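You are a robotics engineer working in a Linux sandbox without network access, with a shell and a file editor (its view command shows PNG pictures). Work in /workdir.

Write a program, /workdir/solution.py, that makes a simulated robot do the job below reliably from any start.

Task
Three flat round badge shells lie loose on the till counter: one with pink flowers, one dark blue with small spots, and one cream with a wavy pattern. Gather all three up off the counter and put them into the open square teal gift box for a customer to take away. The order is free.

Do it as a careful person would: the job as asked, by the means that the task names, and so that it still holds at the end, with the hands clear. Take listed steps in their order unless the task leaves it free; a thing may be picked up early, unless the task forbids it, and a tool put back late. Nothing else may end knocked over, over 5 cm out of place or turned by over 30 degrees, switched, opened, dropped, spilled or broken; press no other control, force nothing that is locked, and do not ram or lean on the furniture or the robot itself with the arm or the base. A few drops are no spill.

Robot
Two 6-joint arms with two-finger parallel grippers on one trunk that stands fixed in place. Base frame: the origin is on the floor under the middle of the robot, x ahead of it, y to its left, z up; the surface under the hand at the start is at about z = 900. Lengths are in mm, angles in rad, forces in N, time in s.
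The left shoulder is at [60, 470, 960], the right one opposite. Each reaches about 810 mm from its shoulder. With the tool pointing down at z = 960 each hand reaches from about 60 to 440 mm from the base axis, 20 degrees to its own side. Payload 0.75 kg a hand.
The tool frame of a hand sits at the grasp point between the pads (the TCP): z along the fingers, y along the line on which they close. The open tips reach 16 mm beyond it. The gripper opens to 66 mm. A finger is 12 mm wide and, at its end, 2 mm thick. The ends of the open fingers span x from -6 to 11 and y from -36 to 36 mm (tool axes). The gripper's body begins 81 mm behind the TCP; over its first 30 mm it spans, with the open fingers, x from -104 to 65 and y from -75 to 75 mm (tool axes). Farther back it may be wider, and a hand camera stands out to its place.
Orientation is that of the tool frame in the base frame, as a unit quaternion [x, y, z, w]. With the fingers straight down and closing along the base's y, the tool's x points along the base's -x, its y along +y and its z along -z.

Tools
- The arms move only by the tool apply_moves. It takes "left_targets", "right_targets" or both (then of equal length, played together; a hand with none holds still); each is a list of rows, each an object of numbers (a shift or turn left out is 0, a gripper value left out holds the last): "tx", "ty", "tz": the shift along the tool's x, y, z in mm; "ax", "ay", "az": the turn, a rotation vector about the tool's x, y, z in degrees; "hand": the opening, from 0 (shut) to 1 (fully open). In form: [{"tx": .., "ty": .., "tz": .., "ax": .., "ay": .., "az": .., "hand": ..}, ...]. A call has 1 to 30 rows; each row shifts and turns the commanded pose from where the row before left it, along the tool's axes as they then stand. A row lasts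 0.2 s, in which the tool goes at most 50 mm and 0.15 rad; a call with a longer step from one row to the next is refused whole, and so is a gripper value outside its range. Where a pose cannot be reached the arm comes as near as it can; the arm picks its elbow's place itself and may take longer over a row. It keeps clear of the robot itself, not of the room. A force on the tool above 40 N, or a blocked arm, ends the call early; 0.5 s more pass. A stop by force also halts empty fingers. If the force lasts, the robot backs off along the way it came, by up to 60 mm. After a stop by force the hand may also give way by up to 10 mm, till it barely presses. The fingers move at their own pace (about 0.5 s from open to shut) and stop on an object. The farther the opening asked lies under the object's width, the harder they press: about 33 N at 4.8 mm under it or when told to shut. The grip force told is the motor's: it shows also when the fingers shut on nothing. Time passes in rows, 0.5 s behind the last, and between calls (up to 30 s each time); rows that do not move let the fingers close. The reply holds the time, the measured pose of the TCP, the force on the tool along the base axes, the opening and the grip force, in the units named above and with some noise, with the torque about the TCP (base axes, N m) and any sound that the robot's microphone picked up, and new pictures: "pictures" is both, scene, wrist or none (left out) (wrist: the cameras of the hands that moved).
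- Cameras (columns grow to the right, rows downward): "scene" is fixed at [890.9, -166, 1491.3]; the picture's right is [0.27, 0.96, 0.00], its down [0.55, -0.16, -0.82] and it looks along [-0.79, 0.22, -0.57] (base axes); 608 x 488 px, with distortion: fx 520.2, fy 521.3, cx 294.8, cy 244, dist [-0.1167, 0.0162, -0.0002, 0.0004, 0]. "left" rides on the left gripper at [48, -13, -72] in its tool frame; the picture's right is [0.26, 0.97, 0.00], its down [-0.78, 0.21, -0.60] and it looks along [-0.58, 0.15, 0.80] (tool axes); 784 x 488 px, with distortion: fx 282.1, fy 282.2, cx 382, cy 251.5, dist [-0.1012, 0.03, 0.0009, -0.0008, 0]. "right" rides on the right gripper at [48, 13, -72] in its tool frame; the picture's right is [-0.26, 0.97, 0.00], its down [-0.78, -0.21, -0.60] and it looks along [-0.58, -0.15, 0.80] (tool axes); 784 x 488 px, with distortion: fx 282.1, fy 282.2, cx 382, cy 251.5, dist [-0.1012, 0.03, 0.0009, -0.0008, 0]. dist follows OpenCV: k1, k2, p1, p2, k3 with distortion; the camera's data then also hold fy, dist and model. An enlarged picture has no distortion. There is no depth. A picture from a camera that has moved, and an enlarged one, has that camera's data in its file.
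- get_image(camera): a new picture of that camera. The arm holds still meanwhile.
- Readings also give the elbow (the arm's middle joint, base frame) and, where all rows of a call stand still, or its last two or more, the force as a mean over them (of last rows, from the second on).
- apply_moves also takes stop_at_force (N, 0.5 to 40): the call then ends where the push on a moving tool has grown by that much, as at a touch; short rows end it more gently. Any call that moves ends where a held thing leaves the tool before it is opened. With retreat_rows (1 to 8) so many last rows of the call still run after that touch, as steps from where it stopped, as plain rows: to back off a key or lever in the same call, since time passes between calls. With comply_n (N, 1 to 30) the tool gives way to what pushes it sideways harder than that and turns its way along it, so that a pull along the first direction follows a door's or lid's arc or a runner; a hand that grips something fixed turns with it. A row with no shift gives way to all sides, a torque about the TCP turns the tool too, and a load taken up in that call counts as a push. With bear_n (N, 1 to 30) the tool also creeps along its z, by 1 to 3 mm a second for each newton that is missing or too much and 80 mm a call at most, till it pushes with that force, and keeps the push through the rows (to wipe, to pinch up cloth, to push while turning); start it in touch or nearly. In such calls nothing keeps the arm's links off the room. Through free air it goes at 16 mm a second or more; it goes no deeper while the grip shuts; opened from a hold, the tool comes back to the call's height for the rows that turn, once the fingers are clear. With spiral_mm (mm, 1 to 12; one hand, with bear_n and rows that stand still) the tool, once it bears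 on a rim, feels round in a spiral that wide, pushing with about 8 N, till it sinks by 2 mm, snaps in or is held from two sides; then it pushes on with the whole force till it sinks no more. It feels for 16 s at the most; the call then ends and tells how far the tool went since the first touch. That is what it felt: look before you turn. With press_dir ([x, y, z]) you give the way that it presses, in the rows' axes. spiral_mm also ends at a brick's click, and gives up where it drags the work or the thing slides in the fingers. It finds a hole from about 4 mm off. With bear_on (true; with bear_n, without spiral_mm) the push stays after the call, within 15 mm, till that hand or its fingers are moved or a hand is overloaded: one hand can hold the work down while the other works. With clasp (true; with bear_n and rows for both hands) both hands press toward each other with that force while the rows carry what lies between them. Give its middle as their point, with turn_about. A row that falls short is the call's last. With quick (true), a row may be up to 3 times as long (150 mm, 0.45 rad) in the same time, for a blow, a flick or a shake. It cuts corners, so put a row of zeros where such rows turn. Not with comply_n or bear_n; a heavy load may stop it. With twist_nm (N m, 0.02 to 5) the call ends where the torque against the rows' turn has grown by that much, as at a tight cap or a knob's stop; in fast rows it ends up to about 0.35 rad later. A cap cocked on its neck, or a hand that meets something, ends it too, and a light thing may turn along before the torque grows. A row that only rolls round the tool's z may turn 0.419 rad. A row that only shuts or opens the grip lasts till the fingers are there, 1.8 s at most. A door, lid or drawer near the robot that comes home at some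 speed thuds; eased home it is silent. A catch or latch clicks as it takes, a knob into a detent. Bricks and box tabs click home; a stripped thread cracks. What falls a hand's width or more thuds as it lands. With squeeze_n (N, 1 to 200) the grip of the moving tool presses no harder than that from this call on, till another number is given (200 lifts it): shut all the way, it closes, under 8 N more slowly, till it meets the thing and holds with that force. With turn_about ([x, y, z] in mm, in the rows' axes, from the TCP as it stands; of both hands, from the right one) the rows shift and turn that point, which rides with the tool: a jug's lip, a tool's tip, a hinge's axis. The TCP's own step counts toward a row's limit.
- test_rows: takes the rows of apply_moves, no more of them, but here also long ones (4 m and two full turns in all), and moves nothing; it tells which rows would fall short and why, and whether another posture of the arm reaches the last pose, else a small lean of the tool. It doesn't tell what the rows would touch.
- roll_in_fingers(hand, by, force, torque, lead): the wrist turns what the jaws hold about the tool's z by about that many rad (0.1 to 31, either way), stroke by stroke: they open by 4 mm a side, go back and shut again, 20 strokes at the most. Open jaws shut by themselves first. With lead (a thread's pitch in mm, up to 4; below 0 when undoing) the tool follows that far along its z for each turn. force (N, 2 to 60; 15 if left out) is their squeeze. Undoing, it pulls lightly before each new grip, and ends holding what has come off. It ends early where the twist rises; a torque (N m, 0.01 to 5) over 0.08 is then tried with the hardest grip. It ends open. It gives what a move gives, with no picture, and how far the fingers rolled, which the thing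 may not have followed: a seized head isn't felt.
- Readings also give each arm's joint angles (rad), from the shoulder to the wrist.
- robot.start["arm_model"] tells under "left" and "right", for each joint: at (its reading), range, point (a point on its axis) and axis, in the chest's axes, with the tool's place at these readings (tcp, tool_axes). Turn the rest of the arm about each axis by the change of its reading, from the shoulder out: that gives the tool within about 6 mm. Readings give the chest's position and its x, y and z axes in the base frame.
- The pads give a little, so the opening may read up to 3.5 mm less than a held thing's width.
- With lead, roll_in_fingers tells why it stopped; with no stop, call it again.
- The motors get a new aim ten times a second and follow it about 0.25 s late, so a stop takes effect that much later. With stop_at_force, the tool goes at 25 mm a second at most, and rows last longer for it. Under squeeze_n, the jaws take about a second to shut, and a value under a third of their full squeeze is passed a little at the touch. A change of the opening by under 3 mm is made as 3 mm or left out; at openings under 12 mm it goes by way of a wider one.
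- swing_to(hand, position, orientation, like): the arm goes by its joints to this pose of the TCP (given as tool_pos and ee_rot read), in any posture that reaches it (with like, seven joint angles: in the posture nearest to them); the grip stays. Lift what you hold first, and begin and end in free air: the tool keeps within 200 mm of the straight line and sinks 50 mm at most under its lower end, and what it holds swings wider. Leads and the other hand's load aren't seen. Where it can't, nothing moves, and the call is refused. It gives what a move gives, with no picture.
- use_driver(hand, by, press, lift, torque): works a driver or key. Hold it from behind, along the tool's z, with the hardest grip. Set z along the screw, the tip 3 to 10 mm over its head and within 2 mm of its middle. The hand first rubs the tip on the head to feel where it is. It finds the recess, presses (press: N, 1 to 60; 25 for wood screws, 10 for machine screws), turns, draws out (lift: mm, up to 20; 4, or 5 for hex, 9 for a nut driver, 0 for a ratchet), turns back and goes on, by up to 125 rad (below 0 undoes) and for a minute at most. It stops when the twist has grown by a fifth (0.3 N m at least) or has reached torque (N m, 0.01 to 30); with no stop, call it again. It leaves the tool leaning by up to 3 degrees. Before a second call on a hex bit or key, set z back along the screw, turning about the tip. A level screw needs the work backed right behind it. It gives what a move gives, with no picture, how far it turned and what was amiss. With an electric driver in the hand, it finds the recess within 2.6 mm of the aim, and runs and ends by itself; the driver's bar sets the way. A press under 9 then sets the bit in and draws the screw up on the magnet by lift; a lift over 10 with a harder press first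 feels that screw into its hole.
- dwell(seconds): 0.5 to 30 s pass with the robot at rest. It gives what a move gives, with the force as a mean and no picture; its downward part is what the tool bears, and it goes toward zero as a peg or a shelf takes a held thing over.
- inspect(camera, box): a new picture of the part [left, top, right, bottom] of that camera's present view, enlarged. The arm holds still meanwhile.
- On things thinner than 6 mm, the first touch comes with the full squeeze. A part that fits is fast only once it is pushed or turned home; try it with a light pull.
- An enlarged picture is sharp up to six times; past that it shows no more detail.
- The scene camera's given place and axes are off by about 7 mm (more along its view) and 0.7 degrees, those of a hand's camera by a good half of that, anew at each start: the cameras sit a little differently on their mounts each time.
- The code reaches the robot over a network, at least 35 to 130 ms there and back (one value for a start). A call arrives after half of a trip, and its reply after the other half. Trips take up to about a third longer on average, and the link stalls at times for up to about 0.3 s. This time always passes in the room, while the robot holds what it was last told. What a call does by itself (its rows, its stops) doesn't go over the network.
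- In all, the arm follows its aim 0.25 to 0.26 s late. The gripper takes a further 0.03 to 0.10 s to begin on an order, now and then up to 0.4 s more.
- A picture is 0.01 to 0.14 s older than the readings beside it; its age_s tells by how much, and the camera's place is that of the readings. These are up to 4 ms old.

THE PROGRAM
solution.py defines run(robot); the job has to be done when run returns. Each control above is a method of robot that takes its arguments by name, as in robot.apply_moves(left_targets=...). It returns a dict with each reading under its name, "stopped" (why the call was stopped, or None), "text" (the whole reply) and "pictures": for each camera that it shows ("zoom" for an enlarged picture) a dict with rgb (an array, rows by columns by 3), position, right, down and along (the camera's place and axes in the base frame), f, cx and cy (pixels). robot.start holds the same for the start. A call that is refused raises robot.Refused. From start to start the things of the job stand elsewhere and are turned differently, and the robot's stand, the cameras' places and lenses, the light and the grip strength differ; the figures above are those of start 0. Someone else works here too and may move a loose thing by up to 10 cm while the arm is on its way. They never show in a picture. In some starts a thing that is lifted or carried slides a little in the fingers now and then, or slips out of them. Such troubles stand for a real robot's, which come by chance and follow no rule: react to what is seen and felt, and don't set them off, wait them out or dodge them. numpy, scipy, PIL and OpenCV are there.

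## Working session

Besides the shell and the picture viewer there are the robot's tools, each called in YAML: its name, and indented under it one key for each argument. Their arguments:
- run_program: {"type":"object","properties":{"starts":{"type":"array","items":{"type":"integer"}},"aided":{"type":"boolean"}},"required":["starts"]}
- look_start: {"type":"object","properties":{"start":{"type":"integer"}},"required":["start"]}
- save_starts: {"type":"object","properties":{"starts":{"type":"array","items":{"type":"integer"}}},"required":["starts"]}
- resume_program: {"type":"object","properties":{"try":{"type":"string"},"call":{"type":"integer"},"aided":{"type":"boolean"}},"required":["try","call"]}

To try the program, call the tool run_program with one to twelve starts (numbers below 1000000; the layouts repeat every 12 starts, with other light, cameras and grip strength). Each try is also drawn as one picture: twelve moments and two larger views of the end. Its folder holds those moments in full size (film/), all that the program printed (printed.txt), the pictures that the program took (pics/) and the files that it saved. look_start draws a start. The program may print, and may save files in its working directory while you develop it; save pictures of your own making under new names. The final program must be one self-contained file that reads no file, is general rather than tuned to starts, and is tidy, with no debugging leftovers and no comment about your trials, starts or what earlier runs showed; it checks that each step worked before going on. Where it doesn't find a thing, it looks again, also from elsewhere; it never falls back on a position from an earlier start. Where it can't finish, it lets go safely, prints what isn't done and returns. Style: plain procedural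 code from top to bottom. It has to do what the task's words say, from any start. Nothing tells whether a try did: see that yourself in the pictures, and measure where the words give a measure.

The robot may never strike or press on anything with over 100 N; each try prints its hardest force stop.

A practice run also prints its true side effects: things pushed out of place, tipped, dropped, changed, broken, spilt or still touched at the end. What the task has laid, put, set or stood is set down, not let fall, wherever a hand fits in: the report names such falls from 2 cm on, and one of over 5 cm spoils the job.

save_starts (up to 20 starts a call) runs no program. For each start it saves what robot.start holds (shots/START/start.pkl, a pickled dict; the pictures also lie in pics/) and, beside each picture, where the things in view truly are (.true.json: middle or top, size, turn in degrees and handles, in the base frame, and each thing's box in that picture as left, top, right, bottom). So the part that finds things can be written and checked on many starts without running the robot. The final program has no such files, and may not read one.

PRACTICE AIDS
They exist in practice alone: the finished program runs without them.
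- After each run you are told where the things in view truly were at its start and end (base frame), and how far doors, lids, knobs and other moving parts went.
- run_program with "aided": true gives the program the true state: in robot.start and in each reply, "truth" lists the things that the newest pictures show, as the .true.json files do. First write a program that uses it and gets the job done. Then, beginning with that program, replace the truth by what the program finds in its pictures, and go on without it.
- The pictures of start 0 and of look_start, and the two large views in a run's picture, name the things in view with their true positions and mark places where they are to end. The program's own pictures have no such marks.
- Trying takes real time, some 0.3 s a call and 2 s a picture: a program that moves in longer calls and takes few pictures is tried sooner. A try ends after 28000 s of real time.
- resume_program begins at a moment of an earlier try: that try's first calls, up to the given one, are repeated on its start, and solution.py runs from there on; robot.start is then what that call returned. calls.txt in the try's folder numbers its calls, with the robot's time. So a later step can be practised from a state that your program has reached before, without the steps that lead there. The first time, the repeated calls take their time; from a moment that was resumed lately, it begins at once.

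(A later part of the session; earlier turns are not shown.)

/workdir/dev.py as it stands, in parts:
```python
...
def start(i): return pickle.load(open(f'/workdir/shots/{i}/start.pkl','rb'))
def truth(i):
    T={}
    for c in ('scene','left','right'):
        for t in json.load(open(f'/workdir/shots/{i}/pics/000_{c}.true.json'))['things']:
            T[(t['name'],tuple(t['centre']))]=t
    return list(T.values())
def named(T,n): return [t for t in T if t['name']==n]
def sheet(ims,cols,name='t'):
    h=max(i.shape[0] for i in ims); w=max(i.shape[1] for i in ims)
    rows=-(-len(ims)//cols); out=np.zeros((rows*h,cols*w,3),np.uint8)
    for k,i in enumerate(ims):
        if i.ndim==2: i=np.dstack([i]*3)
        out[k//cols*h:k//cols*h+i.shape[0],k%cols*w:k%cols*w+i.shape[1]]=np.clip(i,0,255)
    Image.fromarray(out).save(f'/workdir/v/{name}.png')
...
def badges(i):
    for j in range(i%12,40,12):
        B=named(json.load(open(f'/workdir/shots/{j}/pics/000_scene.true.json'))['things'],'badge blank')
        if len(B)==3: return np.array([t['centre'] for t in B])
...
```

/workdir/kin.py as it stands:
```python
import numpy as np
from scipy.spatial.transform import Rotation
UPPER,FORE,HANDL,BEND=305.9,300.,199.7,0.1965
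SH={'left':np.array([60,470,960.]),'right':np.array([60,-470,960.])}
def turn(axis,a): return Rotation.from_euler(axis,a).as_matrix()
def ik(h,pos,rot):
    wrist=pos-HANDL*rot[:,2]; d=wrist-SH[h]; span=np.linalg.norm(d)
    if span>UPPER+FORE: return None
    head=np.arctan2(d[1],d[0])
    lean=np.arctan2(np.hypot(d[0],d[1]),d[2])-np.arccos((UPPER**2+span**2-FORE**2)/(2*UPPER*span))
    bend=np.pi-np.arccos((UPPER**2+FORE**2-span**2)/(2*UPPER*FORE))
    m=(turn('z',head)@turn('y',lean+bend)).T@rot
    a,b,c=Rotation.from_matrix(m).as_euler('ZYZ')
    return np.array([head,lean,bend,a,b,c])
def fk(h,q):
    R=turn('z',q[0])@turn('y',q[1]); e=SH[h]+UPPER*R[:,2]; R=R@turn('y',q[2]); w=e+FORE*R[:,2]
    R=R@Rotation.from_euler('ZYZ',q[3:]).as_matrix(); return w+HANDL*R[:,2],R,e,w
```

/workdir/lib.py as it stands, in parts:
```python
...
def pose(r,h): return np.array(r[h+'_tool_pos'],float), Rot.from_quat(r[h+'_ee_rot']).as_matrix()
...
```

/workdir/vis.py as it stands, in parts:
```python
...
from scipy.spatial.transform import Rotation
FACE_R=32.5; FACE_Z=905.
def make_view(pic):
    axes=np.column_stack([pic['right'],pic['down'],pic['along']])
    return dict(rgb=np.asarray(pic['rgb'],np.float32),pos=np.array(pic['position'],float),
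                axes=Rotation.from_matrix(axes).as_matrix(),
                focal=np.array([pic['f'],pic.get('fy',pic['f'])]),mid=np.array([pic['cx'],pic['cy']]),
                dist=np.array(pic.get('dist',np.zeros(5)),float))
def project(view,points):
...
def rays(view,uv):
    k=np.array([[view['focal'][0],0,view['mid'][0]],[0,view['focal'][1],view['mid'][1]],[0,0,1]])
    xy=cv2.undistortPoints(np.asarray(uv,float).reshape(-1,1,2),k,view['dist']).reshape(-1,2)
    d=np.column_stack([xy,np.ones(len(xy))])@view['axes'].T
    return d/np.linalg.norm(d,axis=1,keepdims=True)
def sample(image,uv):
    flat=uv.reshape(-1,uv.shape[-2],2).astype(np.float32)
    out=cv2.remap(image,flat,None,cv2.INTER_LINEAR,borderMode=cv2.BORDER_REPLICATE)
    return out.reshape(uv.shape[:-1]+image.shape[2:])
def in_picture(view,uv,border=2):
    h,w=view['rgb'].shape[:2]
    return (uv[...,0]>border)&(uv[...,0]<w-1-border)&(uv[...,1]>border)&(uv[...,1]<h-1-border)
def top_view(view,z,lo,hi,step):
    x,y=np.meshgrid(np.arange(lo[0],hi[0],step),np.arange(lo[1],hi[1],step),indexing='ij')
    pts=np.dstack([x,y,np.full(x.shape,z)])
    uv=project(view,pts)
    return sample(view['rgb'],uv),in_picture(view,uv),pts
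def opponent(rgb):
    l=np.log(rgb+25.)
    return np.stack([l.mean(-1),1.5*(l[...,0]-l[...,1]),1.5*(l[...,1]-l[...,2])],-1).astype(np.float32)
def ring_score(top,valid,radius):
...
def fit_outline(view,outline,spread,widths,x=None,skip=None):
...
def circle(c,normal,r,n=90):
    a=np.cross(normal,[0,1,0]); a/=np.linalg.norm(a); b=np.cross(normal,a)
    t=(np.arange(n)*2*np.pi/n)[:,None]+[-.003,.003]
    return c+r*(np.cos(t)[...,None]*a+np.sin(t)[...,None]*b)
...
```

View /workdir/v/a.png

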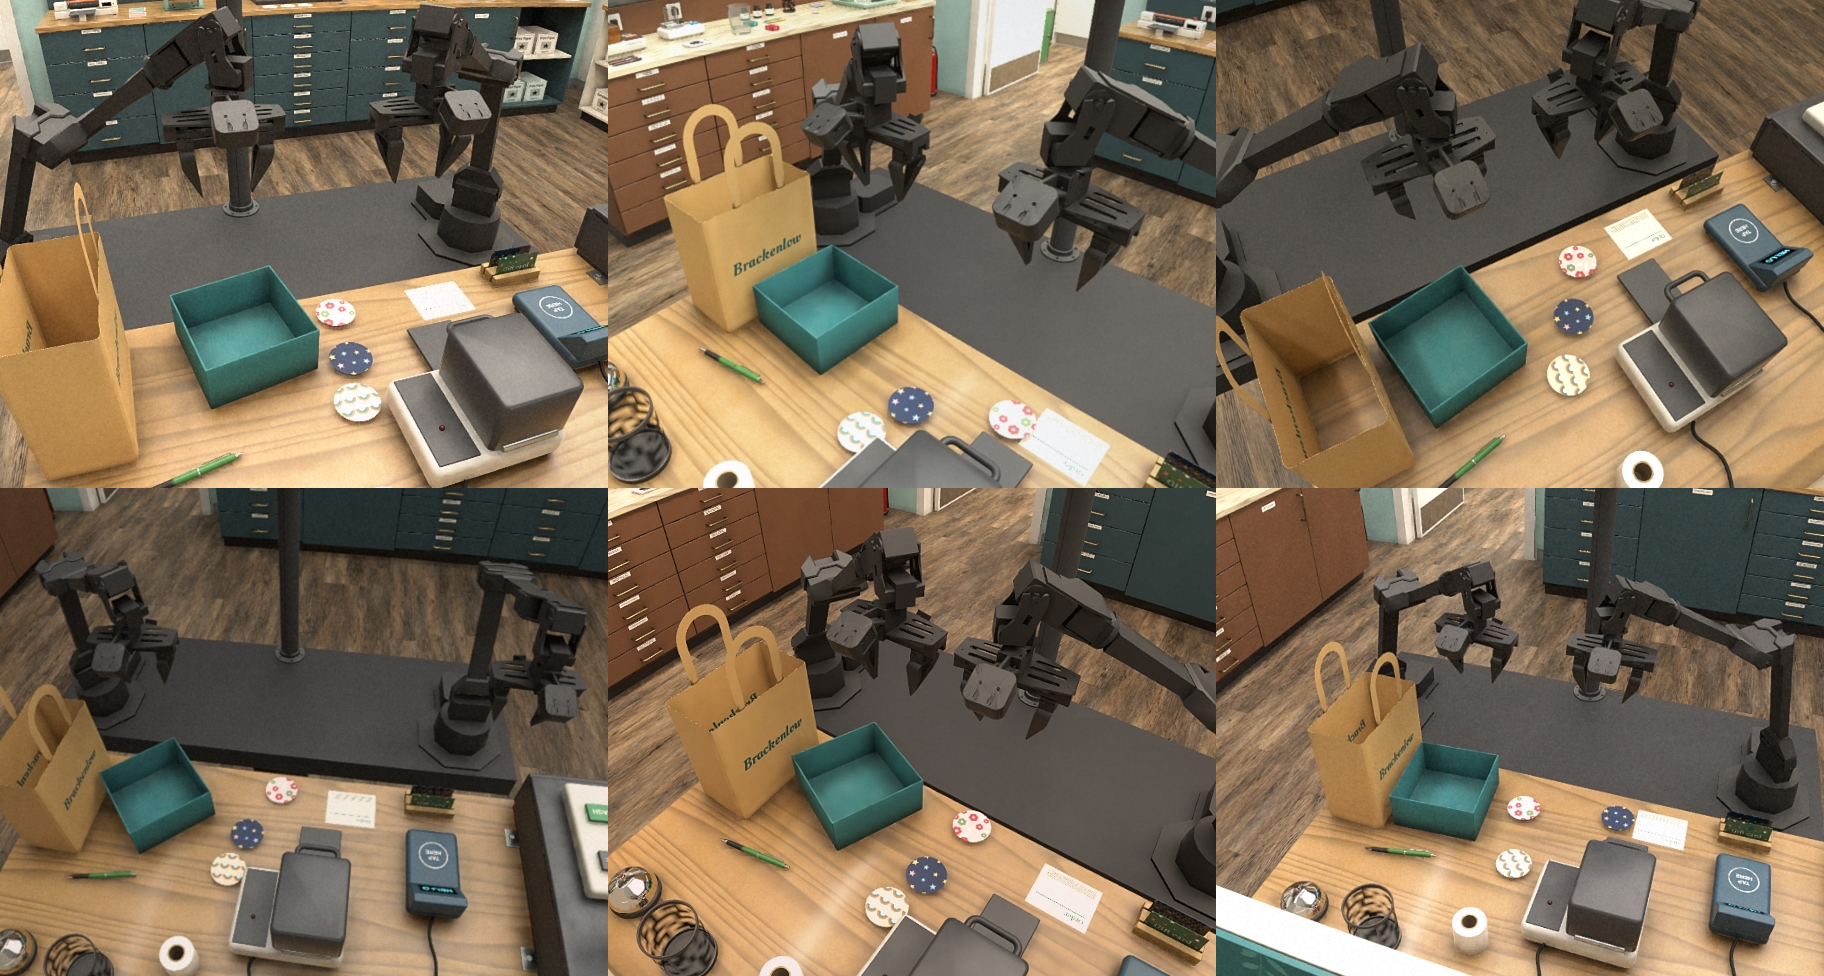

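View /workdir/v/b.png

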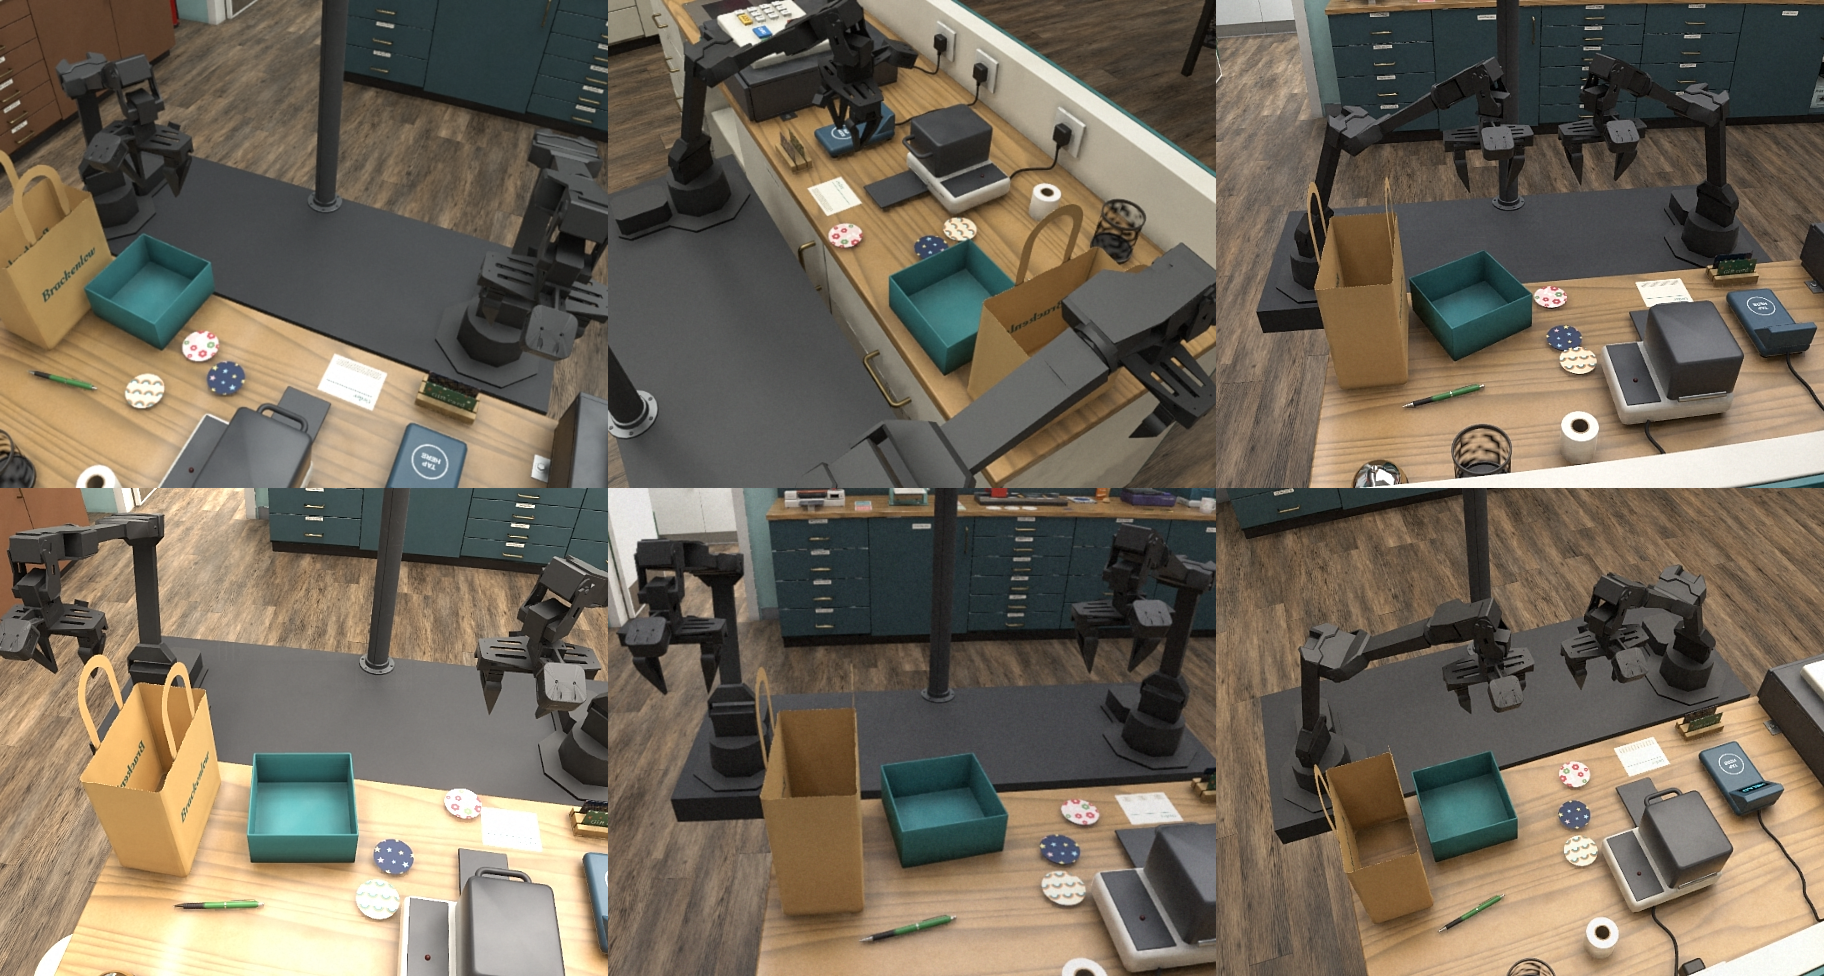

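```bash
cd /workdir && sed -i 's/^FACE_R=32.5/FACE_R=33./' vis.py && cat > t8.py <<'EOF'
from dev import *
from vis import *
from lib import pose
from kin import ik,fk
g,X=pickle.load(open('v/mounts.pkl','rb'))
np.set_printoptions(precision=1)
for st in(2,4,5):
    s,log=pickle.load(open(f'runs/005_start{st}/log.pkl','rb')); B=badges(st); D={'left':[],'right':[]}
    for t,h,c,r in log:
        if t!='view': continue
        v=make_view(r['pictures'][h]); p,R=pose(r,h); x=X[(st,h)]
        Rm=Rotation.from_rotvec(x[3:]).as_matrix(); c0=np.array([48,0,-72.])
        cp=R.T@(v['pos']-p); ca=R.T@v['axes']
        v['pos']=p+R@(Rm.T@(cp-c0-x[:3])+c0); v['axes']=R@Rm.T@ca
        top,valid,pts=top_view(v,FACE_Z,(200,-150),(560,260),1.5)
        sc=np.max([ring_score(top,valid,FACE_R*k/1.5) for k in(.92,1,1.08)],0)
        H=[];ind=[]
        for b in B:
            m=np.where(np.linalg.norm(pts[...,:2]-b[:2],axis=2)<36,sc,0); k=np.unravel_index(m.argmax(),m.shape)
            if m[k]<.45: continue
            c0=pts[k]; ray=(c0-v['pos']); ray/=abs(ray[2])
            out=lambda x:circle(c0+[x[0],x[1],0]+x[2]*ray,np.array([x[3],x[4],1])/np.linalg.norm([x[3],x[4],1]),FACE_R)
            y,ok,hit,n=fit_outline(v,out,[5,5,10,.1,.1],(6,4,3,2))
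            if ok.mean()>.6: H.append((b,hit[ok]))
        if len(H)<2: continue
        def res(z):
            Q=Rotation.from_rotvec(z[3:6]).as_matrix(); w=dict(v,pos=p+z[:3]+Q@(v['pos']-p),axes=Q@v['axes']); o=[]
            for b,hit in H:
                d=rays(w,hit); P=w['pos']+d*((FACE_Z-w['pos'][2])/d[:,2])[:,None]; o.append(np.linalg.norm(P[:,:2]-b[:2],axis=1)-33)
            return np.concatenate(o)
        z=least_squares(res,np.zeros(6),x_scale='jac',loss='soft_l1',f_scale=.2)
        Q=Rotation.from_rotvec(z.x[3:6]).as_matrix()
        q=ik(h,p,R); q2=ik(h,p+z.x[:3],Q@R)
        print(st,h[0],len(H),'t',z.x[:3],'Q',np.degrees(z.x[3:6]),'rms %.2f'%np.std(z.fun),'dq',np.degrees(q2-q),'q',np.degrees(q).round())
EOF
python t8.py
```

```text
2 l 2 t [-0.7 -2.   1.7] Q [-0.9  0.   1.8] rms 0.38 dq [-0.  -0.3  0.2 -0.4 -0.6 -1.9] q [-56.  45.  34.   0.  98.  -6.]
2 l 2 t [-1.6 -2.1  1.4] Q [-0.9 -0.1  1.9] rms 0.34 dq [-0.1 -0.5  0.6 -0.4 -0.9 -2. ] q [-56.  44.  45.   1.  89.  -6.]
2 l 3 t [-1.7 -1.9 -0.2] Q [-1.5 -0.3  1.7] rms 0.36 dq [-0.1 -1.1  2.  -0.5 -2.1 -1.9] q [-57.  44.  40.   3.  94. -37.]
2 l 2 t [-1.4 -1.9  1.1] Q [-1.1  0.3  1.7] rms 0.34 dq [-0.2 -0.3  0.4 -0.2 -0.8 -2. ] q [-57.  32.  62.   2.  69.  -7.]
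2 r 3 t [-1.5  1.4  0.3] Q [ 0.6  0.6 -1.2] rms 0.35 dq [ 0.1 -0.   0.1  0.2 -0.2  1.5] q [61. 44. 39. -1. 74.  3.]
2 r 3 t [-1.9  0.8 -0.8] Q [ 0.6  0.5 -1.4] rms 0.38 dq [ 0.2 -0.2  0.5  0.1 -0.5  1.7] q [61. 44. 49. -1. 66.  3.]
2 r 3 t [-1.2  1.3  0.6] Q [ 0.8  0.2 -1.8] rms 0.33 dq [ 0.2 -0.7  1.4 -0.1 -1.6  1.9] q [ 56.  45.  40.  13.  75. -33.]
2 r 2 t [-1.7  0.2  0. ] Q [ 0.7  1.6 -0.6] rms 0.33 dq [-0.4  0.1 -0.4  1.7  0.5  0.3] q [ 65.  46.  37. -15.  77.  38.]
2 r 3 t [-1.2 -0.3 -0.5] Q [ 0.6  0.7 -1.8] rms 0.37 dq [ 0.3 -0.2  0.5 -0.7 -0.4  2.8] q [61. 34. 65. -3. 43.  5.]
4 l 2 t [-2.9 -2.6  1.7] Q [-2.6  1.2  4.1] rms 0.72 dq [ 0.4 -1.5  2.3 -2.3 -2.4 -4.1] q [-56.  45.  34.   1.  98.  -6.]
4 l 2 t [-4.2 -4.1 -0. ] Q [-2.4  0.8  3.7] rms 0.28 dq [ 0.  -1.1  2.  -1.8 -2.3 -3.9] q [-57.  44.  39.   3.  94. -37.]
4 l 2 t [-2.6 -2.3  0.1] Q [-2.1  1.   3.7] rms 0.20 dq [ 0.3 -1.2  2.2 -1.8 -2.3 -3.5] q [-55.  44.  40.  -2.  94.  24.]
4 l 2 t [-3.9 -3.5  0.1] Q [-2.4  1.3  3.7] rms 0.27 dq [-0.1 -0.7  1.2 -1.2 -1.8 -4. ] q [-57.  32.  62.   2.  69.  -7.]
4 r 2 t [-0.7  4.7  2. ] Q [-1.6 -3.6  1.2] rms 0.19 dq [ 1.6  0.8 -1.6 -3.9  0.4 -0.3] q [61. 44. 38. -1. 74.  3.]
4 r 2 t [-1.9  5.1  2.5] Q [-2.2 -3.3  2.7] rms 1.69 dq [ 1.5  1.1 -2.3 -3.5  1.5 -1.3] q [61. 44. 48. -1. 66.  3.]
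4 r 3 t [-1.9  4.1 -4.2] Q [-1.6 -4.6  0.8] rms 0.24 dq [ 2.  -0.3  1.  -4.9 -1.9  0.5] q [ 56.  45.  39.  13.  75. -33.]
4 r 2 t [-1.7  6.4  3.6] Q [-1.5 -3.3  1.6] rms 0.25 dq [ 1.5  1.1 -2.  -3.4  0.7 -0.8] q [ 65.  46.  38. -15.  77.  38.]
4 r 2 t [-2.3 11.1  3.8] Q [-4.4 -2.5  3.3] rms 1.45 dq [ 1.5  3.  -6.5 -2.8  6.1 -2.3] q [61. 34. 65. -4. 43.  5.]
5 l 2 t [-5.4 -4.7  3.6] Q [-3.8  1.5  2.1] rms 0.24 dq [ 0.5 -2.1  3.1 -3.2 -3.3 -2.2] q [-56.  45.  35.   0.  98.  -6.]
5 l 2 t [-5.2 -4.   2.6] Q [-3.7  1.7  2.6] rms 0.23 dq [ 0.6 -1.8  2.8 -3.3 -3.1 -2. ] q [-56.  44.  45.   0.  89.  -6.]
5 l 3 t [-6.5 -4.2 -0.6] Q [-4.2  1.4  1.8] rms 0.21 dq [ 0.5 -2.7  4.8 -3.4 -4.8 -1.8] q [-57.  44.  39.   3.  94. -37.]
5 l 2 t [-5.5 -2.4 -1. ] Q [-4.9  1.1  2.7] rms 3.16 dq [ 0.7 -3.7  6.7 -3.6 -6.5 -1.9] q [-55.  44.  40.  -2.  94.  24.]
5 l 2 t [-4.8 -3.2  2.6] Q [-3.7  2.   2.1] rms 0.21 dq [ 0.6 -1.4  2.  -3.3 -2.6 -1.4] q [-57.  32.  62.   2.  69.  -7.]
5 r 2 t [  5.5 -12.6  -2.6] Q [-2.2  3.3 -4.9] rms 0.21 dq [-1.2  1.2 -2.4  0.4  4.8  3.9] q [61. 44. 39. -1. 74.  3.]
5 r 2 t [  3.6 -12.1  -4.5] Q [-3.4  3.8 -4.1] rms 0.23 dq [-1.   1.4 -2.5 -0.1  5.1  4.6] q [ 56.  45.  40.  13.  75. -33.]
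5 r 2 t [ 0.4 -9.4 -7.9] Q [-1.7  2.5 -5.4] rms 3.20 dq [ 0.2  0.2  0.1 -2.7  2.8  7.1] q [61. 35. 65. -3. 44.  5.]
```

```bash
cd /workdir && cat > t9.py <<'EOF'
from dev import *
from vis import *
V=pickle.load(open('v/truecams.pkl','rb')); SH={3:(50,-50),10:(50,50),11:(0,-50)}
rng=np.random.default_rng(0)
G={}
for i,v in V.items():
    if i in(14,22): continue
    s=np.r_[SH.get(i%12,(0,0)),0]; b=named(truth(i),'open gift box')[0]
    U=lambda lo,hi:rng.uniform(lo,hi,(300,3))
    R=Rotation.from_euler('z',b['yaw'],degrees=True).as_matrix()
    S=dict(box=U([-80,-80,0],[80,80,80])@R.T+[*b['centre'][:2],900],bag=U([290,-365,910],[470,-275,1110])+s,lid=U([490,155,960],[610,255,1030])+s,panel=U([490,90,949],[610,135,949])+s,wood=U([500,-150,900],[600,0,900])+s,plate=U([0,-100,880],[150,100,880]),base=U([624,85,910],[625,255,940])+s)
    o=opponent(cv2.GaussianBlur(v['rgb'],(0,0),1.))
    for k,P in S.items():
        uv=project(v,P); ok=in_picture(v,uv)
        if ok.sum()>50: G.setdefault(k,[]).append(np.percentile(sample(o,uv)[ok],[10,50,90],axis=0))
for k,g in G.items():
    g=np.array(g); print(k)
    for c,n in enumerate(('lum','rg','gb')): print('   ',n,'min10 %.2f'%g[:,0,c].min(),'medians',np.percentile(g[:,1,c],[0,10,50,90,100]),'max90 %.2f'%g[:,2,c].max())
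print(np.array(G['bag'])[:10,1])
EOF
python t9.py; python -c "
from dev import *
sheet([start(i)['pictures'][c]['rgb'] for i in (0,7,10) for c in('left','right')],2)"
```

```text
box
    lum min10 4.11 medians [4.42 4.51 4.64 4.79 4.98] max90 5.27
    rg min10 -0.81 medians [-0.74 -0.72 -0.65 -0.6  -0.51] max90 0.37
    gb min10 -0.10 medians [-0.09 -0.05  0.    0.07  0.11] max90 0.56
bag
    lum min10 4.21 medians [4.44 4.69 4.93 5.04 5.17] max90 5.37
    rg min10 -0.01 medians [-0.    0.26  0.34  0.39  0.47] max90 0.53
    gb min10 0.03 medians [0.04 0.53 0.6  0.67 0.7 ] max90 0.82
lid
    lum min10 4.09 medians [4.33 4.87 5.03 5.22 5.36] max90 5.39
    rg min10 -0.08 medians [-0.07 -0.04  0.02  0.07  0.17] max90 0.18
    gb min10 -0.09 medians [-0.08 -0.04  0.02  0.08  0.12] max90 0.15
panel
    lum min10 4.29 medians [4.44 4.73 4.9  5.05 5.23] max90 5.53
    rg min10 -0.08 medians [-0.07 -0.04  0.01  0.06  0.18] max90 0.19
    gb min10 -0.10 medians [-0.09 -0.05  0.01  0.08  0.12] max90 0.13
wood
    lum min10 4.64 medians [5.03 5.18 5.32 5.48 5.58] max90 5.59
    rg min10 -0.00 medians [0.   0.15 0.24 0.31 0.45] max90 0.46
    gb min10 0.18 medians [0.22 0.27 0.35 0.48 0.54] max90 0.62
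plate
    lum min10 3.81 medians [4.51 4.58 4.69 4.83 4.98] max90 5.00
    rg min10 -0.68 medians [-0.06 -0.04  0.01  0.07  0.17] max90 0.18
    gb min10 -0.09 medians [-0.08 -0.04  0.01  0.08  0.12] max90 0.13
base
    lum min10 4.10 medians [4.29 4.83 5.03 5.21 5.41] max90 5.53
    rg min10 -0.05 medians [-0.04  0.04  0.15  0.18  0.19] max90 0.23
    gb min10 -0.03 medians [-0.02  0.09  0.23  0.28  0.3 ] max90 0.32
[[ 5.03  0.38  0.67]
 [ 5.11  0.29  0.62]
 [ 4.68  0.38  0.6 ]
 [ 4.82  0.33  0.6 ]
 [ 4.93  0.39  0.68]
 [ 4.97  0.35  0.62]
 [ 4.99  0.27  0.58]
 [ 4.84 -0.    0.04]
 [ 4.77  0.35  0.56]
 [ 5.08  0.35  0.64]]
```

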